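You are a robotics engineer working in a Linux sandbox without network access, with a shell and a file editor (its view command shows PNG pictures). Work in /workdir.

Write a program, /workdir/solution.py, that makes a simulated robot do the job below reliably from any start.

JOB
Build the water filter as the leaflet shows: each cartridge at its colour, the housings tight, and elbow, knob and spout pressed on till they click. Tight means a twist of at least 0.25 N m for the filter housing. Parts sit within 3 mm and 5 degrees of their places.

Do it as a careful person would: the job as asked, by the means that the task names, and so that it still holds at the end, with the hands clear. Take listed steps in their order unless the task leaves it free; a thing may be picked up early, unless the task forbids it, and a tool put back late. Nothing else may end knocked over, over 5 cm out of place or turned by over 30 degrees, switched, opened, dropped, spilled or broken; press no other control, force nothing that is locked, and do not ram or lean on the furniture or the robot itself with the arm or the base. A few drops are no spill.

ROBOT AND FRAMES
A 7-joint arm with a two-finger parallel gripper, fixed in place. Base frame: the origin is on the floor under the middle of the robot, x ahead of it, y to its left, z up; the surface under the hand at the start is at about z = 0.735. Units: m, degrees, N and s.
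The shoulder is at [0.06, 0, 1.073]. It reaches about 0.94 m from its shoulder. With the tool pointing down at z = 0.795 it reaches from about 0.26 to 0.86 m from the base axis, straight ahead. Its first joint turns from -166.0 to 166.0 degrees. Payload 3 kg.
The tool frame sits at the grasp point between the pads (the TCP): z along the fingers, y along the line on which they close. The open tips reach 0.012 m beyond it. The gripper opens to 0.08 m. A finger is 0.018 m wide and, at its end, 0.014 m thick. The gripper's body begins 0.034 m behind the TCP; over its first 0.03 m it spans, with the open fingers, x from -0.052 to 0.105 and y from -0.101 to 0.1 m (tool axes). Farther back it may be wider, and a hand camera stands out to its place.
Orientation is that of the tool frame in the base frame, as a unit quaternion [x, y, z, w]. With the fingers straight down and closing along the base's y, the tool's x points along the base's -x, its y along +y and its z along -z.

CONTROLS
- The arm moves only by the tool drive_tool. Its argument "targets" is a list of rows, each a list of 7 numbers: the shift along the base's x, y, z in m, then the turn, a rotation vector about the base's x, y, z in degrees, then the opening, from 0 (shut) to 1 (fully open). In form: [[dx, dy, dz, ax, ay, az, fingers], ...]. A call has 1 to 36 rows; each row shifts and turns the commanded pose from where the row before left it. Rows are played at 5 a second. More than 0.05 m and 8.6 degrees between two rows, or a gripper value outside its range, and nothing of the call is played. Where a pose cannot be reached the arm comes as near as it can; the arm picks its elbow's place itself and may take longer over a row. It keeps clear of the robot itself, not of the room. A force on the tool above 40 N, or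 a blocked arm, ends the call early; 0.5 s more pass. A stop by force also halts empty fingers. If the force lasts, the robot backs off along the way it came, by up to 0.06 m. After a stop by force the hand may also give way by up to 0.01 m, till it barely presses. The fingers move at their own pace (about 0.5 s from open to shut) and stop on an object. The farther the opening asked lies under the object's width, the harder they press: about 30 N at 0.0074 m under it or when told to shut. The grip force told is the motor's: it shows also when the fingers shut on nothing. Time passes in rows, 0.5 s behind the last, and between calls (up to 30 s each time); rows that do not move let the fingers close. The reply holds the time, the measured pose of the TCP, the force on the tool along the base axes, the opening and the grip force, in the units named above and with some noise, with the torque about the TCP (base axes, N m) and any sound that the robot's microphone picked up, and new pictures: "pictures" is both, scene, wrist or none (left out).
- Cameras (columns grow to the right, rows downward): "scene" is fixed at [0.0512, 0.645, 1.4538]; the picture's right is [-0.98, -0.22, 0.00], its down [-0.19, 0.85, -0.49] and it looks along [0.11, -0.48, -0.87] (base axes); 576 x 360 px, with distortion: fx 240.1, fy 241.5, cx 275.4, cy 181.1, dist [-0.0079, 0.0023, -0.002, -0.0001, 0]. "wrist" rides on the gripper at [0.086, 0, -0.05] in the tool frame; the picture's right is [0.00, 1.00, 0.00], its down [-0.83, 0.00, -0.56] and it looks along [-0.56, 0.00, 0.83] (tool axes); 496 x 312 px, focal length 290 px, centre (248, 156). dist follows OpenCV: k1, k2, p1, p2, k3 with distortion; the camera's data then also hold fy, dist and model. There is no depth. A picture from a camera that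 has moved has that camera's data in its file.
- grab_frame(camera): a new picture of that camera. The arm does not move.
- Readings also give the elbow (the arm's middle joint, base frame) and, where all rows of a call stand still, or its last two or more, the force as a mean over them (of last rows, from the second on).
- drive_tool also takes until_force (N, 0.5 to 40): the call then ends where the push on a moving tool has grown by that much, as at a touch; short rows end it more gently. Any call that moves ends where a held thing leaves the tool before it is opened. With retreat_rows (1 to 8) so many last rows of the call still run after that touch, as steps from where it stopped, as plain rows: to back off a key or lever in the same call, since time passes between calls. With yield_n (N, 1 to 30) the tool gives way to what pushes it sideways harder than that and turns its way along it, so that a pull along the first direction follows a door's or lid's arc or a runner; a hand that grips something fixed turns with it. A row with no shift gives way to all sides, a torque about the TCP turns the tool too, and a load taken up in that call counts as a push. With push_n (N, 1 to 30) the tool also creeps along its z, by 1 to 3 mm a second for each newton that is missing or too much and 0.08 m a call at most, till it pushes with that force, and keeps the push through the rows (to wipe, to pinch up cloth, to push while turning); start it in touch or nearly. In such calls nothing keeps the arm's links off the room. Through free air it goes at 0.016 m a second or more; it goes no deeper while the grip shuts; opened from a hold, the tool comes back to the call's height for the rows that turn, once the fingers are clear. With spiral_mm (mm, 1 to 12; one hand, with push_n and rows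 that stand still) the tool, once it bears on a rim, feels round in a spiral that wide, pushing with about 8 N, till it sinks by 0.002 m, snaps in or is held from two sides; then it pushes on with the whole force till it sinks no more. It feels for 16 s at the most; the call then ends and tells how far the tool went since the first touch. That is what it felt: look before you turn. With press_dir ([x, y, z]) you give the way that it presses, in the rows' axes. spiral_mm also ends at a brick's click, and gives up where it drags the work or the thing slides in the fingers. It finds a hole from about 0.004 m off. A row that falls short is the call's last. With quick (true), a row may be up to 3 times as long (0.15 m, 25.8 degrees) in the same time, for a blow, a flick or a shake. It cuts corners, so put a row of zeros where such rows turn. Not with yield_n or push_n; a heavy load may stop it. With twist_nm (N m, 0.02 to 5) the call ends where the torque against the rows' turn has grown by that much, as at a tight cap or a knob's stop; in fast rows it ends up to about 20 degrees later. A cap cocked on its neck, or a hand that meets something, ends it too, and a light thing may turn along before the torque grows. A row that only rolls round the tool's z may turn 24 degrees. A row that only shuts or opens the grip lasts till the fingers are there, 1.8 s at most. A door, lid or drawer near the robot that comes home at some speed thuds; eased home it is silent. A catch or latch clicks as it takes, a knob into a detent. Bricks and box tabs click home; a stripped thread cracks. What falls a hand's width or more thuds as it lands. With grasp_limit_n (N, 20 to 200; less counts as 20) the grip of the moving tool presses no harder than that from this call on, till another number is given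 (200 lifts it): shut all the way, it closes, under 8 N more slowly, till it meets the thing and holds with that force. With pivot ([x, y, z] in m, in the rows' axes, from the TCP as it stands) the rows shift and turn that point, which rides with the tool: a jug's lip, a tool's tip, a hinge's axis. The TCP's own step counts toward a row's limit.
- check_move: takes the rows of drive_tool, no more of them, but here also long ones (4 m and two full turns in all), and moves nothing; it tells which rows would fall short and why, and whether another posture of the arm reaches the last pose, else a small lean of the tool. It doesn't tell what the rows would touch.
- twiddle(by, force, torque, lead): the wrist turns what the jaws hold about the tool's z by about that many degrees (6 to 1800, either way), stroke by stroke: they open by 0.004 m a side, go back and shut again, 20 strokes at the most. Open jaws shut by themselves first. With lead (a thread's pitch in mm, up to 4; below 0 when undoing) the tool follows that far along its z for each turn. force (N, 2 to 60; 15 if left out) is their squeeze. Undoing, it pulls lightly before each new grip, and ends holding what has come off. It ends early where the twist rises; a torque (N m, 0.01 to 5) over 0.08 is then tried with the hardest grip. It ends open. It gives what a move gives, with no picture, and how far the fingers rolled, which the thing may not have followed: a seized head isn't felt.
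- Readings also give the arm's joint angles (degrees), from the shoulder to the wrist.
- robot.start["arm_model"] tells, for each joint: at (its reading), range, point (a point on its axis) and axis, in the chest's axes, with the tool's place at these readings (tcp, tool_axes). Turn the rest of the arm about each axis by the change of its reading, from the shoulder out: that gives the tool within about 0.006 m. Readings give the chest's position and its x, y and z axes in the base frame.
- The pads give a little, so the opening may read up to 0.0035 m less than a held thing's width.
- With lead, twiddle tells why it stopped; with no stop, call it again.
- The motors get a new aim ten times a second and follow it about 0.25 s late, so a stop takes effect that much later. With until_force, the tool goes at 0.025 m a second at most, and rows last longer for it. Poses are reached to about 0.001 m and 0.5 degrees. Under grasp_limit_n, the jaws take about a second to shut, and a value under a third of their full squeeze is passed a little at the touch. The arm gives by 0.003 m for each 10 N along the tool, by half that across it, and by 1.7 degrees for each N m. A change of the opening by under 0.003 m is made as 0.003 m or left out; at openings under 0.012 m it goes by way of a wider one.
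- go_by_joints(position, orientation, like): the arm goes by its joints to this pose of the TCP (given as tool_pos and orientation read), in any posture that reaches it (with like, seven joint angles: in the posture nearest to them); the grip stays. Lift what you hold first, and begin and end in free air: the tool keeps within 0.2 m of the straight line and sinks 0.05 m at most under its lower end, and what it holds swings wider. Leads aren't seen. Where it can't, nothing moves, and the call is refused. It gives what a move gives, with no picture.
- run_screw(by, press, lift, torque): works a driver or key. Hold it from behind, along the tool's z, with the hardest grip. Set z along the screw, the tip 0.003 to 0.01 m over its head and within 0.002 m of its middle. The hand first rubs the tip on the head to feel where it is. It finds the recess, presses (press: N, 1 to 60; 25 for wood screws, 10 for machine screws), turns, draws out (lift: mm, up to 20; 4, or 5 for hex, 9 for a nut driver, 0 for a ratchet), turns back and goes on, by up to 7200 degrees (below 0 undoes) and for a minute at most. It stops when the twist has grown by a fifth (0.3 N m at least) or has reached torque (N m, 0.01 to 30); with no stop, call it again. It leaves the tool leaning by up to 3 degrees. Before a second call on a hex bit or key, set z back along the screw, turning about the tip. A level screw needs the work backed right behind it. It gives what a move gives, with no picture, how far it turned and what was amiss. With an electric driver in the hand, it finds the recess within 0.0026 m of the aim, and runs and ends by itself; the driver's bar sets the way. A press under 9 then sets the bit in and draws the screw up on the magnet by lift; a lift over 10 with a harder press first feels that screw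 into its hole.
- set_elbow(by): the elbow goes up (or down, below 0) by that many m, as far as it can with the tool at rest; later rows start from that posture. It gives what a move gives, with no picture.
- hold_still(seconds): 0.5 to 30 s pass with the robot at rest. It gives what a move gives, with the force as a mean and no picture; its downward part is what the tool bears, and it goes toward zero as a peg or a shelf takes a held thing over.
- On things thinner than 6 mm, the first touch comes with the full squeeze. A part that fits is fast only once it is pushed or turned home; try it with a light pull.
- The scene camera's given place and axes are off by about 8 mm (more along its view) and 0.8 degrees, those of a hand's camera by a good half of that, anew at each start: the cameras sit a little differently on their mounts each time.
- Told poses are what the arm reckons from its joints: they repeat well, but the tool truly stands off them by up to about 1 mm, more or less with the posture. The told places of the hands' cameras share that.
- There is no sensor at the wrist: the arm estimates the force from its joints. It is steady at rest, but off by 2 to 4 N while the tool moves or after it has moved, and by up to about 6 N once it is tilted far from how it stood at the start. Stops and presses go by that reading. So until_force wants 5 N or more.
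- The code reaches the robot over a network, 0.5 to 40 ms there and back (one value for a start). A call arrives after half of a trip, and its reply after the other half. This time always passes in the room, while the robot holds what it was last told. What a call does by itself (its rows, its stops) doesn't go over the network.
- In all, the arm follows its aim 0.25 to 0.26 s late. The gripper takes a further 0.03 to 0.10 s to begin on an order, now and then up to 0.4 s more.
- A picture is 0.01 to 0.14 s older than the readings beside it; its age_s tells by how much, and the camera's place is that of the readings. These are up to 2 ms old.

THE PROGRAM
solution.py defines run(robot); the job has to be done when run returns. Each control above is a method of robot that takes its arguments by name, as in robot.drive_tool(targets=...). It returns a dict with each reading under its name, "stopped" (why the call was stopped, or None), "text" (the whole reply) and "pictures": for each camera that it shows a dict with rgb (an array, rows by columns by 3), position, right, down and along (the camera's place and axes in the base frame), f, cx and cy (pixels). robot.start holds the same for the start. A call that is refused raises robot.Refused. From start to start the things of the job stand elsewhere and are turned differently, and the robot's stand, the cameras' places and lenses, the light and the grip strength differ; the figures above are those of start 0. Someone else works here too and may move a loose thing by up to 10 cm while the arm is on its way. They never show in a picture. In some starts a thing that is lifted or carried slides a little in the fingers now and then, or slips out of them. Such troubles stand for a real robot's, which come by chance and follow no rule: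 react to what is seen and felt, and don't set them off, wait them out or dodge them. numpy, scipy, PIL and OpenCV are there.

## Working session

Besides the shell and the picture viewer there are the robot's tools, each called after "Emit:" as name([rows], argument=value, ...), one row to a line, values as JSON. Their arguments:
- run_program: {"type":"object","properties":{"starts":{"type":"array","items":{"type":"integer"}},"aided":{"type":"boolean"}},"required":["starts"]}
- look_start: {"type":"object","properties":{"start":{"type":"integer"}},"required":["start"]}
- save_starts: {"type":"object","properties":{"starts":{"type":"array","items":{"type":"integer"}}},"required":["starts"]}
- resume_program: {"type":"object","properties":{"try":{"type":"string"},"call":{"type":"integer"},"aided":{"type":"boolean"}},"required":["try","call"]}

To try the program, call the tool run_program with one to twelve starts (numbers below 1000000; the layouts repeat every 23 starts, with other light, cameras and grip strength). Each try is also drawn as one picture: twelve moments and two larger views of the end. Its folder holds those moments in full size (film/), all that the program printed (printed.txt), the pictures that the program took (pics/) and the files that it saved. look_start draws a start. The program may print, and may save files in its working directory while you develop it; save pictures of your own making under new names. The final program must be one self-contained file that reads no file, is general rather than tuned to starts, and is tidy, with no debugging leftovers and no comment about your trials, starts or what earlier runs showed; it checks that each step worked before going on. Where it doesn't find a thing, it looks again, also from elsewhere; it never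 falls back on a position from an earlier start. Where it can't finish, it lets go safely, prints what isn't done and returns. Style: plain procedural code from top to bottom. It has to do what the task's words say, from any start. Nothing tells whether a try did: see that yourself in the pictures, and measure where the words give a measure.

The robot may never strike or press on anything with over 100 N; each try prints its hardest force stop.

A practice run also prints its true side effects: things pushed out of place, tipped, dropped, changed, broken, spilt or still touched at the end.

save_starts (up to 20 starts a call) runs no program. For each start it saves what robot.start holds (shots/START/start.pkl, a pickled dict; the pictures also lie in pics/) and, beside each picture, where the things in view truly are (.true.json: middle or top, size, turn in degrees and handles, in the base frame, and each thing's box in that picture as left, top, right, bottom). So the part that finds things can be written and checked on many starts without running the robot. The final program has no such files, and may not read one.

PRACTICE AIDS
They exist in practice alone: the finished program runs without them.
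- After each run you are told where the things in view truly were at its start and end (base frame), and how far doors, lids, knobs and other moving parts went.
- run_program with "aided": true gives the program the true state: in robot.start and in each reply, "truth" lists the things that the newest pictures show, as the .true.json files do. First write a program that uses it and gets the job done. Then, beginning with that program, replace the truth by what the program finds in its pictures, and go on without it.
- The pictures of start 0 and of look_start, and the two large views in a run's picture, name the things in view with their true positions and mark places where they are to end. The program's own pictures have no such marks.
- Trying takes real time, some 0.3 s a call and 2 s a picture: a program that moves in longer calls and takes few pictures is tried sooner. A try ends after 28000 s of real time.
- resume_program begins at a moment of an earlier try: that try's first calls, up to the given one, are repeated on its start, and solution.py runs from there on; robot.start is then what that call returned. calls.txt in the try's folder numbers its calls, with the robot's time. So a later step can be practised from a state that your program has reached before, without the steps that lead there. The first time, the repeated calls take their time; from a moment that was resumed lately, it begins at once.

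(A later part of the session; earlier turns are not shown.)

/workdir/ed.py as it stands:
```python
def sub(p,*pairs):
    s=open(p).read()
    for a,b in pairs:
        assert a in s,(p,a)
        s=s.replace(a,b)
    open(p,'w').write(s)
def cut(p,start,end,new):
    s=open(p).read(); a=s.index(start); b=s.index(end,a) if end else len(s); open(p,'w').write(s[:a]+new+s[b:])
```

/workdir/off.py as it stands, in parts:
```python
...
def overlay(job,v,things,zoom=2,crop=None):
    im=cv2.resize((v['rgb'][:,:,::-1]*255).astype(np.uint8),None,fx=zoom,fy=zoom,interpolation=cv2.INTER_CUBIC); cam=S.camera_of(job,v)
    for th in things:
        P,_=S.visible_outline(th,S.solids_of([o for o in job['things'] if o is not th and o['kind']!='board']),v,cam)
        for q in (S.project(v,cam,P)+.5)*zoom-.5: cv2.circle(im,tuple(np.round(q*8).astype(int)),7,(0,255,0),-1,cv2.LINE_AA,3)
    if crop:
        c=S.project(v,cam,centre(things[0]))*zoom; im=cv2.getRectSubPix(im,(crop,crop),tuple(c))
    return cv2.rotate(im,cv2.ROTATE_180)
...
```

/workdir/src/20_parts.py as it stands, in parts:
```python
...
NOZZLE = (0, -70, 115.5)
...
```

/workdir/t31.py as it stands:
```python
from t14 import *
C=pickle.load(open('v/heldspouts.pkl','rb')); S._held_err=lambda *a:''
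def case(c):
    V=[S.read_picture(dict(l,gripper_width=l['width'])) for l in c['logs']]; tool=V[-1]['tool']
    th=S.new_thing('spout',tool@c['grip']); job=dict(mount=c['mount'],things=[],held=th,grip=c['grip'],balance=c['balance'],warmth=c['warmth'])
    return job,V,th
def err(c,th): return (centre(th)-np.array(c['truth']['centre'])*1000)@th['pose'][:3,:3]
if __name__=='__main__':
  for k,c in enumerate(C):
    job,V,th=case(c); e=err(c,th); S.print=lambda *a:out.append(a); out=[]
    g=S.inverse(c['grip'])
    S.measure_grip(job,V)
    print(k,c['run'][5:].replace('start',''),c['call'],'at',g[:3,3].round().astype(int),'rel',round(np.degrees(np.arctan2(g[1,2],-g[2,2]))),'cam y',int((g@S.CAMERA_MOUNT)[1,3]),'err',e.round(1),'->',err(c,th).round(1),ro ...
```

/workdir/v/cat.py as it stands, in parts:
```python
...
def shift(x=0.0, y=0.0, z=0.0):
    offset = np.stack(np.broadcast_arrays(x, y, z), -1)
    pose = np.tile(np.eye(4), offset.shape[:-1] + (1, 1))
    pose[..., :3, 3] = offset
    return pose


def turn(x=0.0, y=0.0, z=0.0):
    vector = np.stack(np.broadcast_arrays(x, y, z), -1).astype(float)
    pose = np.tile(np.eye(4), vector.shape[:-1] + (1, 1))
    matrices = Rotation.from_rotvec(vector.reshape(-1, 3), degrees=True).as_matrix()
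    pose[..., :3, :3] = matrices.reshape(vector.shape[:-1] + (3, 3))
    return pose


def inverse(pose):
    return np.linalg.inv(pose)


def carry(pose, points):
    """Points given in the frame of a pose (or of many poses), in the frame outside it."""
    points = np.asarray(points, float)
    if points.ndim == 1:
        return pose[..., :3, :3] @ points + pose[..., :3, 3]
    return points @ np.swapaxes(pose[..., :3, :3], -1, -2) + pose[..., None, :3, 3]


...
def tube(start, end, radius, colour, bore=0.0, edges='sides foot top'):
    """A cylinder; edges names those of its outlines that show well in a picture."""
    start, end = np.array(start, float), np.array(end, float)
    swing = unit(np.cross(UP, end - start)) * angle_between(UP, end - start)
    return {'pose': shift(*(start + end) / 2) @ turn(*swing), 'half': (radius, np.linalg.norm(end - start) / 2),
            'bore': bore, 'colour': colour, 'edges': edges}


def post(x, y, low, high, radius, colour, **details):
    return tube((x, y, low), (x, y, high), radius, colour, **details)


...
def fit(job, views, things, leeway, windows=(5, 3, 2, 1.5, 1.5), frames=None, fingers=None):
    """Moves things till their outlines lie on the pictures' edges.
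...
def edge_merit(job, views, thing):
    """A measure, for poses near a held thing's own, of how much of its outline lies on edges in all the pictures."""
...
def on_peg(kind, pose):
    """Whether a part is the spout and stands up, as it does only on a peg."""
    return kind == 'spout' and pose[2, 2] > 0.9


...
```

```bash
cd /workdir; cat build.sh; cat t14.py; ./build.sh dev; time python t31.py
```

```text
#!/bin/bash
cd /workdir
case $1 in
 final) cat src/[0-9]*.py | grep -v '# DEBUG' > solution.py;;
 dev) cat src/[0-9]*.py src/dev.py > solution.py;;
 drops) (cat src/[0-9]*.py src/dev.py; echo "DROPS = $2") > solution.py;;
 resume) (cat src/[0-9]*.py src/dev.py; echo "RESUME = ('/workdir/runs/$2', $3); DROPS = ${4:-dict()}") > solution.py;;
 *) cat "$@" src/dev.py > solution.py;;
esac
python3 -m py_compile solution.py
from off import *
import sys
def jobat(run,call):
    run='/workdir/runs/'+run
    job=pickle.load(open(f'{run}/job{call}.pkl','rb'))
    for t in job['things']:
        old=t['shape']; t.setdefault('doubts',[]); t['shape']=S.SHAPES[t['kind']]+[dict({'rounding':0},**p) for p in old[len(S.SHAPES[t['kind']]):]]
    L=[]
    with open(job.get('source',run)+'/log.pkl','rb') as f:
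        for _ in range(12): L.append(pickle.load(f))
    job['survey']=[S.read_picture(dict(l,gripper_width=l['width'])) for l in L]
    return job
def tell(plan):
    if not plan: return 'NONE'
    g=S.inverse(plan['pose'])@plan['tool']
    return 'ROUGH '*plan['rough']+f"w{plan['width']:.0f} cost {plan['cost']:.1f} rel {S.angle_between(g[:3,2],-S.UP):.0f} at {g[:3,3].round()} pick tilt {S.angle_between(plan['tool'][:3,2],-S.UP):.0f} "+('direct' if plan['direct'] else f"stop {plan['goal'][:3,3].round()} lean {S.angle_between(plan['goal'][:3,2],S.UP):.0f}")
TASK={k:(k,x,y) for st in S.STEPS for k,x,y in st}
if __name__=='__main__':
    job=jobat('034_start20',1050); part=S.first_of(job,'knob')
    for t in job['things']: print(t['kind'],S.middle_of(t).round(),t['pose'][2,2].round(2))
    print(S.heading(job['base']['pose'][:3,0]))
    solids=S.in_the_way(job,part); g=S.grips_for('knob'); seat=job['base']['pose']@S.seat_of(TASK['knob'])
    pick=S.efforts(S.alike_poses('knob',part['pose'])[:,None]@g['pose'],g['width'],solids,40)
    place=S.efforts(S.alike_poses('knob',seat)[:,None]@g['pose'][g['final']],g['width'][g['final']],solids,20)
    print(pick.min(0)[g['final']]); print(place.min(0))
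    tools=(S.alike_poses('knob',seat)[:,None]@g['pose'][g['final']]).reshape(-1,4,4)
    print('strain ok',(S.strain(tools)<.95).sum(),len(tools))
    for th in job['things']:
        if th is not part:
            c=np.min([S.clearance(S.raised(tools,d),S.obstacles(dict(job,things=[th])),S.BODY_POINTS) for d in (0,35,75)],0)
            print(th['kind'],((c>3.5)&(S.strain(tools)<.95)).sum())
0 030_10 657 at [  0 -35 166] rel 10 cam y -127 err [ 0.3  0.2 -3.1] -> [ 0.6  0.2 -2.8] 0 / 1 [0.68 0.72]
1 030_10 673 at [  0 -36 165] rel 9 cam y -128 err [ 1.   4.  -3.9] -> [ 1.5  3.9 -3.9] 1 / 2 [0.7 0.7]
2 030_10 691 at [  0 -36 165] rel 9 cam y -128 err [ 2.4  5.2 -2.9] -> [ 2.1  5.8 -2.7] 0 / 2 [0.62 0.64]
3 030_10 705 at [  0 -36 167] rel 9 cam y -128 err [ 1.8  6.9 -5.3] -> [ 1.6  7.2 -5.3] 1 / 3 [0.52 0.41]
4 032_11 855 at [  0 -35 165] rel 20 cam y -132 err [-0.1 -0.1  0.4] -> [0.1 0.4 0.7] 0 / 0 [0.77 0.7 ]
5 032_12 656 at [  0 -35 165] rel 10 cam y -128 err [ 0.3 -0.6 -0.4] -> [ 0.5 -0.1 -0.7] 0 / 1 [0.83 0.82]
6 032_13 663 at [  0 -34 165] rel 20 cam y -132 err [0.2 1.8 1.4] -> [0.4 2.3 0.8] 0 / 0 [0.8  0.79]
7 032_15 662 at [  0 -34 165] rel 15 cam y -130 err [-1.6  1.6 -1.2] -> [-0.8  1.9 -1. ] 0 / 1 [0.81 0.81]
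8 032_18 646 at [  0 -23 163] rel 0 cam y 63 err [-0.1  0.4  0.4] -> [-0.3  0.2  0.2] 0 / 0 [0.68 0.68]
9 032_2 601 at [  0 -35 165] rel 15 cam y -131 err [-0.8  0.5  0.6] -> [-0.9  0.6 -0. ] 0 / 0 [0.76 0.75]
10 032_20 911 at [  0 -35 165] rel 10 cam y -128 err [ 0.7  0.4 -2. ] -> [ 1.2 -0.2 -2.3] 0 / 0 [0.76 0.83]
11 032_22 707 at [  0 -35 165] rel 10 cam y -128 err [-0.2  0.2 -0.5] -> [ 0.  -0.  -0.4] 0 / 0 [0.75 0.75]
12 032_8 654 at [  0 -36 165] rel 10 cam y -129 err [1.6 0.3 1. ] -> [1.7 0.7 0.6] 0 / 0 [0.7  0.77]
13 033_1 675 at [  0 -36 164] rel 10 cam y -129 err [ 0.9 -1.1  0.1] -> [ 0.8 -0.7 -0.1] 0 / 0 [0.81 0.79]
14 033_10 987 at [  0 -36 165] rel 10 cam y -128 err [ 0.5 -0.2 -0.3] -> [ 0.8  0.3 -0.7] 1 / 0 [0.72 0.67]
15 033_14 613 at [  0 -35 165] rel 20 cam y -132 err [-0.1  1.8 -0.4] -> [-0.2  1.7 -0.9] 0 / 0 [0.72 0.75]
16 033_16 637 at [  0 -35 165] rel 15 cam y -130 err [ 1.1  0.7 -0.5] -> [ 1.5  0.9 -0.7] 0 / 0 [0.77 0.73]
17 033_17 627 at [  0 -36 165] rel 10 cam y -128 err [-0.3  0.5  0.2] -> [-0.4  0.7 -0.1] 0 / 0 [0.82 0.78]
18 033_19 778 at [  0 -35 165] rel 25 cam y -134 err [-0.6  1.3 11.3] -> [-0.   2.1 11.1] 0 / 0 [0.59 0.66]
19 033_21 665 at [  0 -35 165] rel 10 cam y -128 err [ 1.3 -2.7 -1.1] -> [ 1.2 -2.2 -1.7] 0 / 1 [0.71 0.78]
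20 033_3 648 at [  0 -35 165] rel 10 cam y -128 err [0.6 0.2 0.9] -> [0.5 0.6 0.1] 0 / 0 [0.77 0.84]
21 033_4 663 at [  0 -35 164] rel 10 cam y -128 err [-0.5 -0.3 -0.3] -> [-0.3  0.1 -0.5] 0 / 1 [0.77 0.73]
22 033_9 660 at [  0 -34 165] rel 10 cam y -127 err [-0.4 -0.   0. ] -> [-0.2  0.6 -0.1] 1 / 1 [0.73 0.74]
23 034_10 868 at [  0 -35 165] rel 10 cam y -128 err [ 0.4 -0.   0.6] -> [0.6 0.5 0. ] 0 / 0 [0.62 0.59]
24 034_18 1721 at [  0 -24 163] rel 0 cam y -109 err [-0.1 -0.4  1. ] -> [-0.2 -0.2  0.2] 0 / 0 [0.75 0.86]
25 034_22 1132 at [ 5  2 65] rel -90 cam y 18 err [-0.5  0.9 -0.2] -> [-1.   0.7 -0.5] 0 / 0 [0.52 0.41]
26 034_6 814 at [  0 -35 165] rel 20 cam y -133 err [-1.7 -0.1  1.4] -> [-1.2  0.3  1. ] 0 / 1 [0.77 0.65]
27 034_7 946 at [ -6   0 102] rel 0 cam y 0 err [-0.4 -0.   1. ] -> [ 2.4 -0.1 -1.5] 1 / 2 [0.29 0.63]
28 035_23 755 at [-9  0 88] rel 0 cam y 0 err [ 0.7 -0.2 -0.7] -> [ 1.2 -0.2 -0.8] 0 / 0 [0.81 0.83]
29 035_23 776 at [  0 -35 165] rel 15 cam y -130 err [-0.3  0.  -0.4] -> [-0.4  0.5 -0.8] 0 / 0 [0.84 0.84]
30 035_25 824 at [ 10 -47 163] rel 152 cam y 33 err [-0.1  1.1 -0.4] -> [ 0.2  1.  -0.5] 93 / 95 [0.35 0.5 ]
31 035_25 861 at [ 9  0 88] rel 0 cam y 0 err [-1.   0.4  0.4] -> [-1.3  0.4 -0.3] 0 / 0 [0.71 0.67]
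32 035_25 883 at [  0 -34 165] rel 15 cam y -130 err [0.7 0.  0.1] -> [ 0.4  0.1 -0.5] 0 / 0 [0.73 0.73]
33 035_26 789 at [ 6  0 56] rel 0 cam y 0 err [-0.   0.2  0. ] -> [-0.9  0.2 -0.1] 0 / 0 [0.8  0.77]
34 035_27 877 at [ 10   0 111] rel 0 cam y 0 err [-0.4  0.4  0.2] -> [-2.3  0.6 -4.5] 0 / 1 [0.44 0.73]
35 035_28 767 at [ 9  3 16] rel -90 cam y 20 err [0.4 0.5 0.5] -> [0.6 0.5 0.4] 93 / 93 [0.64 0.62]
36 035_28 789 at [ 9  0 63] rel 0 cam y 0 err [-0.7  0.2  0.2] -> [-0.4  0.2  0.1] 0 / 0 [0.82 0.89]
37 035_28 811 at [  0 -36 165] rel 10 cam y -129 err [-0.9 -0.9 -2.1] -> [-0.2  0.  -2.1] 1 / 1 [0.77 0.75]
38 035_34 1203 at [-10   0 111] rel 0 cam y 0 err [ 0.7 -0.4 -0.4] -> [ 1.6 -0.6 -0.6] 0 / 0 [0.72 0.67]
39 035_34 1224 at [  0 -35 164] rel 20 cam y -133 err [-0.   0.2 -0.4] -> [-0.   0.5 -0.8] 0 / 0 [0.8 0.8]
40 035_41 985 at [-4  0 85] rel -52 cam y 92 err [ 0.7  7.5 -0.6] -> [  1.5 -26.6 -12.9] 67 / 61 [0.15 0.49]
41 035_41 992 at [-5 36 97] rel -53 cam y 127 err [  1.9 -27.8 -13.3] -> [  2.  -27.9 -14.2] 1 / 7 [0.65 0.52]
42 035_43 1018 at [ 10 -47 163] rel 165 cam y 33 err [ 0.9  1.1 -1.5] -> [ 1.   0.7 -1.6] 94 / 94 [0.61 0.67]
43 035_43 1055 at [ 7  0 62] rel 0 cam y 0 err [0.9 0.3 1.6] -> [0.1 0.3 0.7] 0 / 2 [0.85 0.89]
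44 035_43 1082 at [  0 -35 165] rel 15 cam y -131 err [-0.3 -0.  -2.9] -> [ 0.3  1.  -3. ] 1 / 1 [0.81 0.78]
45 035_44 761 at [  0 -24 163] rel -35 cam y 75 err [-3.5  6.   0.9] -> [-3.3  5.9 -8.5] 0 / 5 [0.38 0.74]
46 035_44 765 at [ -1 -34 174] rel 31 cam y 12 err [ -4.8 -63.  -45.6] -> [ -4.8 -62.3 -50.6] 1 / 62 [0.46 0.52]
47 035_44 800 at [  0 -36 165] rel -10 cam y -111 err [-1.5  1.1  0.9] -> [-1.2  1.3  0.8] 0 / 0 [0.8  0.81]
48 038_46 660 at [  0 -35 166] rel 15 cam y -131 err [ 0.6 -0.7  1.1] -> [ 0.8 -0.2  0.8] 0 / 0 [0.72 0.73]
49 038_48 625 at [  0 -34 164] rel 20 cam y -132 err [-0.3  1.2 -0.6] -> [-0.6  1.7 -0.6] 0 / 0 [0.81 0.8 ]
50 038_49 644 at [  0 -35 165] rel 10 cam y -128 err [1.  0.8 0.4] -> [ 0.7  1.2 -0.1] 0 / 0 [0.69 0.74]
51 038_52 645 at [  0 -35 164] rel 15 cam y -130 err [-0.2  2.2 13.2] -> [-0.1  3.6 12.8] 1 / 0 [0.58 0.59]
52 038_52 688 at [  0 -35 164] rel 14 cam y -131 err [-0.   0.1 13. ] -> [ 0.1  1.5 12.6] 1 / 2 [0.62 0.61]
53 038_52 731 at [  0 -36 164] rel 14 cam y -131 err [ 0.2 -0.5 13.6] -> [ 0.2  0.5 12.9] 1 / 2 [0.65 0.63]
54 038_52 774 at [  0 -36 164] rel 13 cam y -131 err [ 1.2  2.3 11.4] -> [ 0.3  3.1 11.2] 1 / 1 [0.57 0.58]
55 038_52 814 at [  0 -35 166] rel 20 cam y -132 err [ 0.1  2.  -0.2] -> [ 0.   1.7 -0. ] 0 / 0 [0.8 0.8]
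56 038_54 598 at [  0 -35 165] rel 10 cam y -128 err [ 0.8  0.6 -0.4] -> [ 0.8  1.2 -0.4] 0 / 0 [0.74 0.75]
57 038_55 688 at [  0 -35 166] rel 15 cam y -130 err [0.2 0.8 0.5] -> [-0.1  0.4 -0. ] 0 / 0 [0.76 0.77]
58 038_56 682 at [  0 -35 166] rel 10 cam y -128 err [ 1.7  2.9 13. ] -> [ 1.5  3.  12.8] 0 / 1 [0.59 0.64]
59 038_56 732 at [ 10   0 105] rel 1 cam y 0 err [ 1.7 -0.1  0.4] -> [ 1.6 -0.1  0.1] 0 / 0 [0.51 0.55]
60 038_56 754 at [  0 -35 165] rel 10 cam y -128 err [ 1.1 -0.6 -0.9] -> [ 1.4  0.5 -1.1] 1 / 1 [0.73 0.71]
61 038_57 661 at [  0 -35 165] rel 20 cam y -133 err [-0.6 -0.1  1.2] -> [-0.3 -0.1  1.1] 0 / 1 [0.79 0.77]
62 038_58 683 at [  0 -35 165] rel 10 cam y -128 err [0.2 0.1 0.3] -> [0.3 0.4 0.3] 0 / 1 [0.88 0.88]
63 038_59 708 at [  0 -35 165] rel 20 cam y -132 err [-0.3  0.5  0.5] -> [-0.1  0.8 -0.3] 0 / 0 [0.81 0.82]
64 038_61 758 at [  0 -35 164] rel 15 cam y -131 err [ 1.5 -0.2 -0.2] -> [ 1.4 -0.4 -0.3] 0 / 0 [0.68 0.71]
65 039_60 622 at [  0 -34 161] rel 25 cam y -132 err [ 0.6 -0.5  0.1] -> [ 0.6  0.  -0.4] 0 / 0 [0.82 0.79]
66 039_62 694 at [  0 -34 162] rel 20 cam y -131 err [0.4 0.2 1.6] -> [-0.1  0.3  0.9] 0 / 1 [0.79 0.79]
67 039_63 625 at [  0 -34 162] rel 10 cam y -127 err [-0.4  0.5  0.2] -> [-0.7  0.7 -0.2] 0 / 0 [0.8  0.82]
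68 039_64 681 at [  0 -23 159] rel 0 cam y -108 err [0.1 0.3 0.6] -> [ 0.1  0.8 -0.5] 0 / 0 [0.73 0.75]
69 039_65 836 at [  0 -34 162] rel 25 cam y -133 err [-1.4 -0.4  0.6] -> [-0.6  0.3  0.3] 1 / 1 [0.72 0.69]
70 039_66 677 at [  0 -35 162] rel 15 cam y -130 err [ 0.6 -0.  -0.2] -> [-0.1  0.4 -0.3] 0 / 0 [0.8  0.82]
71 039_67 669 at [  0 -34 163] rel 15 cam y -129 err [0.5 1.1 0.5] -> [ 0.8  0.7 -0.3] 0 / 0 [0.74 0.73]
72 039_68 662 at [  0 -35 161] rel 10 cam y -128 err [0.7 0.1 0.9] -> [ 0.2 -0.1  0.5] 0 / 0 [0.75 0.79]
73 039_70 680 at [  0 -34 162] rel 20 cam y -132 err [-0.7  1.   0. ] -> [-0.4  1.  -0.1] 1 / 0 [0.77 0.74]
74 039_73 816 at [  0 -34 161] rel 20 cam y -131 err [ 0.1 -0.5 -0.1] -> [-0.  -0.3 -0.3] 0 / 0 [0.78 0.75]
75 039_74 725 at [  0 -35 162] rel 15 cam y -130 err [-1.4 -0.1 -0.8] -> [-0.4  0.4 -1.4] 1 / 1 [0.79 0.78]
76 039_75 644 at [  0 -34 162] rel 20 cam y -131 err [-0.4 -0.5  0.4] -> [ 0.1 -0.5  0.2] 0 / 0 [0.8  0.79]
77 041_112 642 at [  0 -34 162] rel 15 cam y -130 err [0.2 0.6 0.1] -> [ 0.6  0.8 -0.3] 0 / 0 [0.75 0.77]
78 041_113 792 at [  0 -34 163] rel 15 cam y -130 err [-6.4  1.3 -1.7] -> [-6.5  0.9 -1.9] 0 / 5 [0.41 0.73]
79 041_113 803 at [  0 -34 168] rel 15 cam y -130 err [-10.2   1.6 -10.4] -> [-10.    1.8 -10.2] 0 / 7 [0.33 0.24]
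80 041_113 814 at [  0 -34 174] rel 15 cam y -130 err [ -9.9   1.3 -16.8] -> [-10.1   1.4 -23.9] 0 / 7 [0.21 0.3 ]
81 041_113 825 at [  0 -34 188] rel 15 cam y -130 err [-10.    1.  -30.6] -> [-10.    1.1 -39.3] 0 / 7 [0.21 0.32]
82 041_113 859 at [ 12   0 107] rel 0 cam y 0 err [0.1 0.5 1. ] -> [0.2 0.6 1.2] 0 / 1 [0.54 0.47]
83 041_113 881 at [  0 -34 162] rel 10 cam y -127 err [-0.4  0.4  0.1] -> [-0.   0.6 -0.4] 0 / 1 [0.76 0.84]
84 041_114 712 at [  0 -34 163] rel 10 cam y -127 err [ 0.3 -1.  -0.3] -> [ 0.4 -0.3 -0.2] 0 / 0 [0.75 0.76]
85 041_115 668 at [  0 -34 162] rel 15 cam y -130 err [-1.8  0.7  0.5] -> [-1.5  0.8  0.2] 0 / 1 [0.53 0.43]
86 041_115 702 at [  0 -34 162] rel 15 cam y -130 err [-6.9  5.4 -1.5] -> [-6.6  6.  -1.6] 1 / 6 [0.38 0.59]
87 041_115 712 at [  0 -34 162] rel 15 cam y -130 err [-5.9  7.7 -1.5] -> [-6.   8.  -1.4] 0 / 7 [0.32 0.69]
88 041_115 724 at [  0 -34 170] rel 15 cam y -130 err [-5.9  7.2 -9.3] -> [-5.9  7.7 -9.5] 0 / 7 [0.28 0.62]
89 041_115 765 at [  0 -37 163] rel -35 cam y -78 err [1.2 1.5 0.2] -> [1.  2.4 0.3] 0 / 0 [0.77 0.82]
90 041_115 775 at [  0 -37 163] rel -35 cam y -78 err [1.1 2.4 1.3] -> [1.  2.4 1.2] 0 / 0 [0.79 0.75]
91 041_115 826 at [  0 -25 159] rel -25 cam y 73 err [-1.3  2.5  1.3] -> [-1.5  2.4  1.3] 0 / 1 [0.44 0.83]
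92 041_115 836 at [  0 -25 159] rel -25 cam y 73 err [-0.9  2.4  2.1] -> [ -0.9   2.5 -22.5] 0 / 1 [0.52 0.7 ]
93 041_116 679 at [  0 -34 163] rel 15 cam y -130 err [-0.8  0.9 -0.4] -> [-0.7  1.2 -0.7] 0 / 0 [0.79 0.78]
94 041_117 636 at [  0 -35 162] rel 15 cam y -130 err [-1.6  1.2  0.8] -> [-1.   1.2  0.1] 0 / 1 [0.88 0.81]
95 041_118 846 at [  0 -34 162] rel 10 cam y -127 err [0.1 0.6 0.3] -> [ 0.4  1.1 -0.1] 0 / 0 [0.81 0.8 ]
96 041_119 685 at [  0 -35 162] rel 15 cam y -131 err [0.2 0.9 0.9] -> [0.4 0.8 0.6] 0 / 0 [0.68 0.69]
97 041_120 682 at [  0 -34 163] rel 15 cam y -129 err [-0.3  0.8 -1. ] -> [-0.5  1.5 -1.5] 0 / 0 [0.71 0.8 ]
98 041_121 672 at [  0 -34 162] rel 15 cam y -129 err [-0.7 -0.1  0.7] -> [-0.2  0.2 -0. ] 0 / 0 [0.77 0.82]
99 041_122 676 at [  0 -35 161] rel 10 cam y -127 err [-0.5  0.5  0.8] -> [-0.3 -0.1  0.7] 0 / 0 [0.85 0.86]
100 041_123 748 at [  0 -35 162] rel 10 cam y -128 err [0.5 2.2 1.5] -> [0.2 1.8 1.1] 0 / 0 [0.78 0.77]
real	0m15.831s
user	0m15.519s
sys	0m0.429s
```

```bash
cd /workdir; diff src/20_parts.py src_bak10/20_parts.py; grep -n "NOZZLE\|def spout_shape" -A3 final_v1.py | head -40; cat off.py | head -40
```

```text
8c8
< NOZZLE = (0, -70, 115.5)
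---
> NOZZLE = (0, -70, 111)
34,36c34,35
<     return [post(0, 0, 1, 30, 12.5, 'chrome', edges='sides foot')] + [
<         dict(tube(a, b, 5, 'chrome', edges='sides top' if b == NOZZLE else 'sides'), padding=13)
<         for a, b in zip(line, line[1:])]
---
>     return [post(0, 0, 0, 30, 12.5, 'chrome', edges='sides foot')] + [
>         dict(tube(a, b, 5, 'chrome', edges='sides'), padding=13) for a, b in zip(line, line[1:])]
90,95c89,91
<     heights = []
<     for piece in solids_of([part]):
<         x, y, z, middle = piece['pose'][2]
<         reach = np.dot(piece['half'], (np.hypot(x, y), abs(z)))
<         heights += [middle - reach, middle + reach]
<     return min(heights), max(heights)
---
>     spans = [piece['pose'][2, 3] + np.array([-1, 1]) * np.dot(piece['half'], (np.hypot(*piece['pose'][2, :2]), abs(piece['pose'][2, 2])))
>              for piece in solids_of([part])]
>     return np.min(spans), np.max(spans)
87:NOZZLE = (0, -70, 111)
88-
89-
90-def tube(start, end, radius, colour, bore=0.0, edges='sides foot top'):
--
111:def spout_shape():
112:    line = [(0, 0, 38), *map(on_bend, range(0, 181, 20)), NOZZLE]
113-    return [post(0, 0, 0, 30, 12.5, 'chrome', edges='sides foot')] + [
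114-        dict(tube(a, b, 5, 'chrome', edges='sides'), padding=13) for a, b in zip(line, line[1:])]
115-
--
1332:    lots = [(peg @ SPINS)[gaps(carry(peg @ SPINS, NOZZLE), beside) > 35, None] for peg in pegs if kind == 'spout']
1333-    for spot in free_spots(job, part):
1334-        ways = [shift(*spot) @ way for way in resting_ways(kind)]
1335-        if kind == 'spout':
--
1420:    return np.linalg.norm((carry(poses, NOZZLE) - seat[:3, 3])[..., :2], axis=-1)
1421-
1422-
1423-def plan_swivel(job, spout, seat):
from rl import readlog
import glob,pickle,os,types,numpy as np,cv2,time
np.set_printoptions(precision=2,suppress=True,linewidth=200)
S=types.ModuleType('S'); src=''.join(open(f).read() for f in sorted(glob.glob('/workdir/src/[0-9]*.py')))
open('/workdir/v/cat.py','w').write(src); exec(compile(src,'/workdir/v/cat.py','exec'),S.__dict__)
SURV=sorted(glob.glob('/workdir/runs/01[56]_*'),key=lambda r:int(r.split('start')[1]))
def load(run):
    L=readlog(run+'/log.pkl')
    V=[]
    for l in L:
        v=S.read_picture(dict(l,gripper_width=l['width'])); v['log']=l; V.append(v)
    return V
def truths(V):
    T={}
    for v in V:
        for t in v['log']['truth']: T[(t['name'],tuple(t['centre']) if 'housing' in t['name'] else 0)]=t
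    return list(T.values())
def job_of(run,V):
    f=run+'/mount.npy'; job={}
    if os.path.exists(f): job['mount']=np.load(f)
    else: S.calibrate(job,V[:12])
    return job

KIND={'filter base':'base','housing seal':'seal','sediment cartridge':'sediment','carbon cartridge':'carbon','mineral cartridge':'mineral','filter housing':'housing','spout':'spout','tap knob':'knob','inlet elbow':'elbow','seal rest':'rest','walnut pastry board':'board','spout stand':'stand'}
MID={'base':(0,0,36),'seal':(0,0,3),'sediment':(0,0,49),'carbon':(0,0,49),'mineral':(0,0,49),'housing':(0,0,61),'spout':(0,-31,85.5),'knob':(0,0,9.5),'elbow':(-5.5,0,16),'rest':(0,0,6),'board':(0,0,-6),'stand':(0,0,15)}
def true_thing(t):
    k=KIND[t['name']]; R=S.turn(z=t['yaw'])@(S.turn(y=t['tilt']) if k!='spout' else S.turn(x=t['tilt']))
    return S.new_thing(k,S.shift(*np.array(t['centre'])*1000)@R@S.shift(*-np.array(MID[k])))
def true_things(V): return [true_thing(t) for t in truths(V) if t['name'] in KIND]
def centre(th): return S.carry(th['pose'],MID[th['kind']])
def overlay(job,v,things,zoom=2,crop=None):
    im=cv2.resize((v['rgb'][:,:,::-1]*255).astype(np.uint8),None,fx=zoom,fy=zoom,interpolation=cv2.INTER_CUBIC); cam=S.camera_of(job,v)
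    for th in things:
        P,_=S.visible_outline(th,S.solids_of([o for o in job['things'] if o is not th and o['kind']!='board']),v,cam)
        for q in (S.project(v,cam,P)+.5)*zoom-.5: cv2.circle(im,tuple(np.round(q*8).astype(int)),7,(0,255,0),-1,cv2.LINE_AA,3)
    if crop:
        c=S.project(v,cam,centre(things[0]))*zoom; im=cv2.getRectSubPix(im,(crop,crop),tuple(c))
    return cv2.rotate(im,cv2.ROTATE_180)
from mont import mont
```

```bash
cd /workdir; cat > t36.py <<'E'
from t31 import *
def shape(nz,rim,foot):
    line = [(0, 0, 38), *map(S.on_bend, range(0, 181, 20)), (0,-70,nz)]
    return [S.post(0, 0, foot, 30, 12.5, 'chrome', edges='sides foot')] + [
        dict(S.tube(a, b, 5, 'chrome', edges='sides top' if rim and b == line[-1] else 'sides'), padding=13) for a, b in zip(line, line[1:])]
VAR=[shape(111,0,0),shape(115.5,0,1),shape(115.5,1,1)]
rows=[]
for k,c in enumerate(C):
    job,V,th=case(c); g=S.inverse(c['grip'])
    if not(S.on_peg('spout',th['pose']) and g[2,3]>150) or k in (46,): continue
    e=err(c,th); tool=V[-1]['tool']; V=[dict(v,tool=tool) for v in V]; out=[]
    for sh in VAR:
        t=dict(th,shape=sh); before=t['pose']
        hinge=before@S.shift(*S.carry(S.inverse(before),tool[:3,3]))
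        rolls=np.arange(-12,12.1,.25)
        poses=hinge@S.turn(y=rolls)@S.inverse(hinge)@before
        j=np.argmax(S.edge_merit(job,V,t)(poses)-0.003*np.abs(rolls)); t['pose']=poses[j]
        tr=dict(t); S.fit(job,V,[tr],[0.3,0.15,8,0.2,0.2,0.2],(4,3,2,1.5,1.5),[tool])
        s1=(t['pose']-tr['pose'])[2,3]
        sinks=np.arange(-4,20,.5); m=S.edge_merit(job,V,t)(S.shift(z=-sinks)@t['pose'])
        out+=[rolls[j],s1,sinks[np.argmax(m)],m.max()-m[8]]
    rows.append([k,e[2],*out])
    if abs(e[2])>2.5 or np.abs(np.array(out)[[1,2,5,6,9,10]]).max()>4: print(k,e.round(1),len(V),'|',' | '.join(f'{a:5.1f} {b:5.1f} {c_:5.1f} {d:4.2f}' for a,b,c_,d in np.reshape(out,(-1,4))))
E
python t36.py
```

```text
0 [ 0.3  0.2 -3.1] 2 |   0.0  -1.6  -4.0 0.06 |   0.0  -3.2  -4.0 0.05 |   0.0  -1.0  -1.0 0.02
1 [ 1.   4.  -3.9] 2 |   0.0   2.6   2.0 0.02 |  -0.5   3.0   3.0 0.01 |  -0.5   1.4   3.0 0.00
2 [ 2.4  5.2 -2.9] 2 |   1.0  -1.5   1.0 0.00 |   1.0  -2.3  -2.0 0.01 |   1.0  -1.6  -1.5 0.00
3 [ 1.8  6.9 -5.3] 2 |   1.5   8.2  11.0 0.08 |   1.5   7.9  16.0 0.11 |   1.5   0.6  16.0 0.18
9 [-0.8  0.5  0.6] 2 |   0.2   1.9  -1.5 0.01 |   0.0   3.6  -0.5 0.01 |   0.0   4.0  -0.5 0.01
15 [-0.1  1.8 -0.4] 2 |   0.0   3.4  -1.0 0.01 |   0.0   4.0   0.0 0.00 |   0.0   3.0   3.0 0.01
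18 [-0.6  1.3 11.3] 2 |  -0.5   8.1   4.0 0.03 |  -0.2   7.9   1.5 0.01 |  -0.2   4.1   0.5 0.00
19 [ 1.3 -2.7 -1.1] 2 |   0.0   4.4  -3.5 0.02 |   0.0   3.1  -3.5 0.02 |   0.0   2.9  -1.0 0.02
44 [-0.3 -0.  -2.9] 2 |  -0.2  -0.9  -4.0 0.07 |  -0.2   0.9  -1.0 0.03 |  -0.5   2.2  -1.0 0.04
45 [-3.5  6.   0.9] 2 |  -3.2  10.7   2.0 0.00 |  -3.2  10.7   2.0 0.00 |  -3.2  10.7   2.0 0.00
47 [-1.5  1.1  0.9] 2 |  -0.8  -2.3   3.0 0.02 |  -0.8  -1.6   6.5 0.05 |  -0.8  -0.8  10.0 0.04
48 [ 0.6 -0.7  1.1] 2 |   0.0   3.0  -1.5 0.01 |   0.0   3.5  -1.0 0.00 |   0.0   4.3  -1.0 0.00
51 [-0.2  2.2 13.2] 2 |   0.0  10.5   2.0 0.02 |   0.0   9.9   2.0 0.02 |   0.0   3.4   2.0 0.02
52 [-0.   0.1 13. ] 2 |  -0.2  11.3  -4.0 0.01 |  -0.2  11.7  -4.0 0.02 |  -0.2   2.6  -2.5 0.02
53 [ 0.2 -0.5 13.6] 2 |   0.0   8.6   0.5 0.01 |   0.0   9.1  -1.5 0.02 |   0.0   1.7  -1.5 0.02
54 [ 1.2  2.3 11.4] 2 |   0.5   6.4  -0.5 0.00 |   0.8   6.6   0.0 0.00 |   0.8   3.0  -0.5 0.00
55 [ 0.1  2.  -0.2] 2 |   0.0   2.5   0.0 0.00 |   0.0   6.4   0.0 0.00 |   0.0   2.9   0.0 0.00
57 [0.2 0.8 0.5] 2 |   0.0   3.7   0.0 0.00 |   0.0   4.4   0.5 0.01 |   0.2   4.2   0.5 0.02
58 [ 1.7  2.9 13. ] 2 |  -0.2  12.2  19.0 0.10 |  -0.2  11.5  19.0 0.11 |  -0.2   4.9  19.0 0.08
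66 [0.4 0.2 1.6] 2 |   0.2   3.1  -1.0 0.00 |   0.2   3.5   0.0 0.00 |   0.2   4.0   0.0 0.00
68 [0.1 0.3 0.6] 2 |   0.0   3.8   2.5 0.03 |   0.0   4.0   6.5 0.05 |   0.0   4.5   6.0 0.05
69 [-1.4 -0.4  0.6] 2 |  -0.8   4.5  -1.0 0.01 |  -0.8   4.6  -1.0 0.01 |  -0.8   1.6  -1.0 0.03
71 [0.5 1.1 0.5] 2 |  -0.5   4.3   0.0 0.00 |  -0.2   5.0   2.0 0.03 |  -0.2   3.2   2.0 0.02
74 [ 0.1 -0.5 -0.1] 2 |   0.0   3.4  -1.0 0.01 |   0.0   7.7  -1.0 0.01 |   0.0   4.0   1.5 0.01
76 [-0.4 -0.5  0.4] 2 |  -0.5   3.7  -1.0 0.01 |  -0.5   4.3   0.5 0.00 |  -0.5   3.0   0.5 0.00
77 [0.2 0.6 0.1] 2 |  -0.5   0.8   0.5 0.01 |  -0.5   2.1  -2.0 0.02 |  -0.5   4.1  -2.0 0.02
79 [-10.2   1.6 -10.4] 2 | -11.8   3.1  12.0 0.03 | -11.8   2.8  11.5 0.02 | -11.8   3.2  11.5 0.05
80 [ -9.9   1.3 -16.8] 2 |  -8.0  -8.7  -4.0 0.04 |  -8.0  -7.3  -4.0 0.04 |  -8.0  -5.1  -4.0 0.02
81 [-10.    1.  -30.6] 2 |  -8.5   1.6  -0.5 0.00 |  -8.5   1.5  -0.5 0.00 |  -8.5   3.3   2.5 0.00
88 [-5.9  7.2 -9.3] 2 |  -4.8   5.4   2.0 0.02 |  -4.8   6.3   1.5 0.02 |  -4.8   1.2   6.5 0.01
91 [-1.3  2.5  1.3] 2 |  -1.2   6.3  -1.0 0.00 |  -1.2   6.3  -1.0 0.00 |  -1.2   6.3  -1.0 0.00
92 [-0.9  2.4  2.1] 2 |  -0.8   9.7   0.0 0.00 |  -0.8   9.7   0.0 0.00 |  -0.8   9.7   0.0 0.00
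96 [0.2 0.9 0.9] 2 |  -0.2   4.4  -1.5 0.02 |  -0.2   4.8  -1.0 0.01 |  -0.2   3.7  -1.5 0.02
```

```bash
cd /workdir; cp src/20_parts.py v/parts_new.py; PYTHONPATH=. python - <<'E'
from ed import sub
sub('src/20_parts.py',("NOZZLE = (0, -70, 115.5)","NOZZLE = (0, -70, 111)"),
("""    return [post(0, 0, 1, 30, 12.5, 'chrome', edges='sides foot')] + [
        dict(tube(a, b, 5, 'chrome', edges='sides top' if b == NOZZLE else 'sides'), padding=13)
        for a, b in zip(line, line[1:])]""","""    return [post(0, 0, 0, 30, 12.5, 'chrome', edges='sides foot')] + [
        dict(tube(a, b, 5, 'chrome', edges='sides'), padding=13) for a, b in zip(line, line[1:])]"""))
E
./build.sh final; cmp solution.py final_v1.py && echo same
cat > t37.py <<'E'
from t31 import *
ims=[]
for k in map(int,sys.argv[1:]):
    job,V,th=case(C[k]); im=overlay(job,V[-1],[th],2); cv2.putText(im,str(k),(10,30),0,1,(0,0,255),2); ims.append(im[:, 196:796])
cv2.imwrite('v/a.png',np.vstack([np.hstack(ims[:2]),np.hstack(ims[2:])]))
E
python t37.py 91 92 45 86
```

```text
same
```

View /workdir/v/a.png

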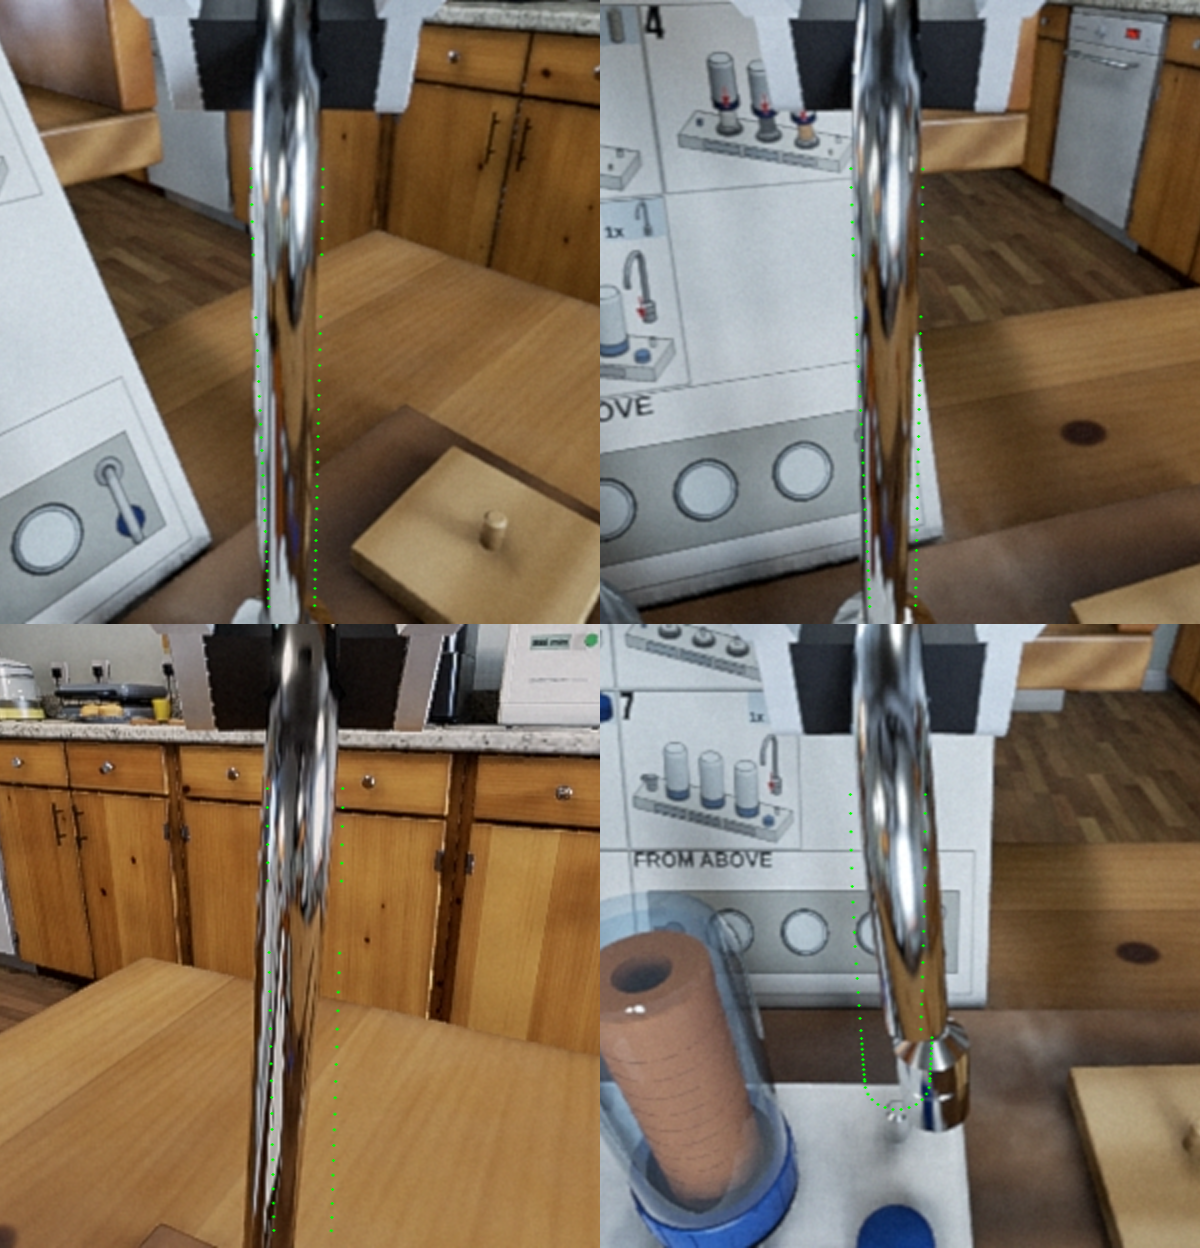

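```bash
cd /workdir; grep -n "plan spout" runs/041_start115/out.txt | head; awk '/spout/{f=1} f' runs/041_start115/out.txt | tail -75 | cut -c1-190
```

```text
   lower 0.6 [ 0.53 -0.  ] [0.8, -0.6, -0.5] stopped in row 17: the force on the tool changed by as much as was asked; the commanded pose now lies on the row's line, as far along as the tool
   lower 0.9 [1.83 0.47] [-3.2, -3.8, 24.6] 
   lower 1.0 [4.75 0.72] [-1.2, -2.1, 4.6] stopped in row 12: the force on the tool passed its limit at 40 N (the readings are from after the stop); the commanded pose is now the measured on
!! insert failed spout 707
   lower 33.5 [0.03 0.28] [1.0, -0.3, -0.7] 
   measure_grip [0.31 0.67] gain 0.18 [2.13 0.18 7.44] [-0.11  0.04 -0.12] ERR [ 1.2  9.6 -9.2] tilt 0/7
   stub 0.0 [0. 0. 0.]
   lower -6.7 [-0.34  0.79] [1.2, -1.4, 0.8] stopped in row 24: the force on the tool changed by as much as was asked; the commanded pose now lies on the row's line, as far along as the tool
   lower -6.7 [0.43 0.22] [-1.7, -2.9, 13.2] 
   lower -6.4 [2.06 0.5 ] [-4.3, -3.7, 25.0] 
   lower -6.3 [3.23 1.02] [-5.1, -4.9, 36.2] 
!! insert failed spout 718
   lower 35.4 [ 0.56 -0.14] [0.1, -0.5, -0.7] 
   measure_grip [0.28 0.6 ] gain 0.23 [-0.22 -0.02  0.13] [-0.02 -0.06 -0.04] ERR [ 4.4  8.4 -9.4] tilt 0/7
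   lower -4.8 [ 0.47 -0.03] [-0.6, -0.5, 0.2] stopped in row 24: the force on the tool changed by as much as was asked; the commanded pose now lies on the row's line, as far along as the too
   likeliest base 60 [0.04, 0.32] at [651. 496. 765.] moved [ 0.53  1.01 -0.  ]
   likeliest spout 60 [0.16, 0.0, 0.03] at [793. 263. 813.] moved [-82.46 -48.99 -27.53]
   likeliest stand 130 [0.43, 0.55] at [876. 311. 764.] moved [ 0.95 -1.14  0.  ]
   likeliest spout 220 [0.23, 0.0, 0.02] at [796. 258. 806.] moved [-80.07 -54.05 -34.72]
   likeliest spout 60 [0.24, 0.29, 0.02] at [795. 258. 806.] moved [-0.38  0.1   0.35]
[754 p193] ('spout', 157, 24) at [795. 258. 806.] up0.39 err [-0.71  0.75  1.53] yaw 0.2 tilt 67/67 w10 cost 17.5 tilt 35 h 163 yaw 90 stop [778. 401. 785.] up 1.00
   still_there 0.62 0.2 [ 0.13 -0.41 -0.  ]
   gripped 9.4 41.8
   lower 34.6 [0.4  0.94] [-0.9, -0.9, -0.9] 
   measure_grip [0.84 0.87] gain 0.03 [-1.08  0.21 -1.24] [-0.1  -0.33  0.01] ERR [-2.4  1.4  0.4] tilt 0/0
   base_seen 0.0 [0. 0. 0.] [0. 0. 0.]
!! base not seen spout 765
   likeliest base 60 [0.38, 0.39] at [651. 496. 765.] moved [-0.02 -0.31 -0.  ]
   lower 34.1 [0.44 0.06] [0.2, 0.0, -0.9] 
   measure_grip [0.86 0.86] gain 0.01 [-0.08  0.1   0.04] [-0.05  0.01  0.  ] ERR [-2.2  1.3  1.2] tilt 0/0
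   base_seen 0.0 [0. 0. 0.] [0. 0. 0.]
!! base not seen spout 775
   likeliest base 60 [0.38, 0.39] at [651. 496. 765.] moved [-0.08  0.1  -0.  ]
   likeliest base 60 [0.32, 0.31] at [651. 496. 764.] moved [ 0.39  0.16 -1.31]
   likeliest spout 60 [0.23, 0.14, 0.0] at [500. 469. 800.] moved [ 0.71 -0.42  4.74]
[797 p210] ('spout', 157, 24) at [500. 469. 800.] up0.49 err [-0.03  2.64  1.8 ] yaw -2.1 tilt 61/61 w10 cost 17.5 tilt -25 h 160 yaw -90 stop [778. 401. 784.] up 1.00
   still_there 0.34 0.11 [-0.06  0.06 -0.  ]
   likeliest base 60 [0.03, 0.28] at [651. 496. 764.] moved [-0.12 -0.11  0.  ]
   likeliest spout 60 [0.24, 0.23, 0.0] at [499. 469. 800.] moved [-0.84 -0.1   0.18]
[813 p217] ('spout', 157, 24) at [499. 469. 800.] up0.49 err [-0.86  2.53  1.97] yaw -2.1 tilt 61/61 w10 cost 17.5 tilt -25 h 160 yaw -90 stop [778. 401. 784.] up 1.00
   still_there 0.4 0.13 [-0.06 -0.78 -0.  ]
   gripped 9.1 41.7
   lower 35.0 [ 0.22 -1.03] [-0.6, 0.6, -0.6] 
   measure_grip [0.44 0.79] gain 0.22 [-0.12 -0.29  0.09] [ 0.12 -0.05 -0.03] ERR [-2.5 -1.4  1.3] tilt 0/1
   base_seen 0.0 [0. 0. 0.] [0. 0. 0.]
!! base not seen spout 826
   likeliest base 60 [0.02, 0.29] at [651. 496. 764.] moved [0.15 0.14 0.  ]
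   lower 35.2 [ 0.17 -0.15] [0.2, -0.3, -2.0] 
   measure_grip [0.52 0.54] gain 0.1 [10.45  0.13 22.29] [-0.1   0.03  0.03] ERR [ -1.7  -1.9 -22.5] tilt 0/1
   base_seen 0.0 [0. 0. 0.] [0. 0. 0.]
!! base not seen spout 836
   likeliest base 60 [0.34, 0.34] at [651. 497. 764.] moved [0.   0.14 0.  ]
   likeliest base 60 [0.04, 0.24] at [651. 496. 764.] moved [-0.25 -0.29  0.01]
   likeliest spout 60 [0.09, 0.03, 0.0] at [502. 460. 770.] moved [ 22.94 -51.1  -50.18]
   likeliest stand 130 [0.02, 0.06] at [873. 316. 764.] moved [-3.19  5.18 -0.  ]
   likeliest spout 220 [0.08, 0.04, 0.0] at [521. 453. 770.] moved [ 42.5  -58.02 -50.22]
   likeliest spout 60 [0.11, 0.05, 0.0] at [516. 451. 770.] moved [-4.89 -2.53  0.02]
   likeliest stand 130 [0.5, 0.65] at [877. 311. 764.] moved [ 0.84 -0.21  0.  ]
   likeliest spout 450 [0.11, 0.01] at [644. 439. 758.] moved [122.46 -14.6  -12.06]
   likeliest spout 60 [0.1, 0.16, 0.02] at [644. 439. 758.] moved [ 0.65 -0.01 -0.03]
   likeliest stand 130 [0.51, 0.66] at [877. 311. 764.] moved [0.09 0.1  0.  ]
   likeliest spout 700 [0.1, 0.01] at [553. 531. 757.] moved [-91.13  92.86  -1.18]
   likeliest spout 60 [0.1, 0.03, 0.03] at [539. 539. 793.] moved [-13.77   7.91  35.36]
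   likeliest spout 60 [0.11, 0.21, 0.02] at [646. 438. 758.] moved [ 1.49 -0.55 -0.04]
[933 p271] ('spout', 157, 24) at [646. 438. 758.] up-0.06 err [114.49 -52.82 -33.96] yaw -152.3 tilt 93/50 NO PLAN
   likeliest spout 60 [0.08, 0.19, 0.03] at [645. 438. 758.] moved [-1.02  0.35 -0.07]
[939 p274] ('spout', 157, 24) at [645. 438. 758.] up-0.06 err [113.64 -52.62 -34.02] yaw -152.7 tilt 93/50 NO PLAN
   likeliest spout 60 [0.12, 0.22, 0.02] at [645. 438. 758.] moved [ 0.3  -0.27 -0.04]
[945 p277] ('spout', 157, 24) at [645. 438. 758.] up-0.06 err [114.04 -52.98 -34.06] yaw -153.0 tilt 93/50 NO PLAN
   likeliest spout 60 [0.11, 0.13, 0.02] at [644. 438. 758.] moved [-0.95  0.35 -0.02]
   likeliest stand 130 [0.43, 0.58] at [877. 310. 764.] moved [-3.51  2.15 -0.  ]
   likeliest spout 220 [0.09, 0.2, 0.02] at [646. 438. 758.] moved [ 0.4  -0.26 -0.02]
   likeliest spout 60 [0.1, 0.23, 0.03] at [644. 440. 758.] moved [-1.86  2.11  0.02]
[964 p286] ('spout', 157, 24) at [644. 440. 758.] up-0.06 err [112.5  -51.06 -34.06] yaw -152.8 tilt 93/50 NO PLAN
Not done: spout
```

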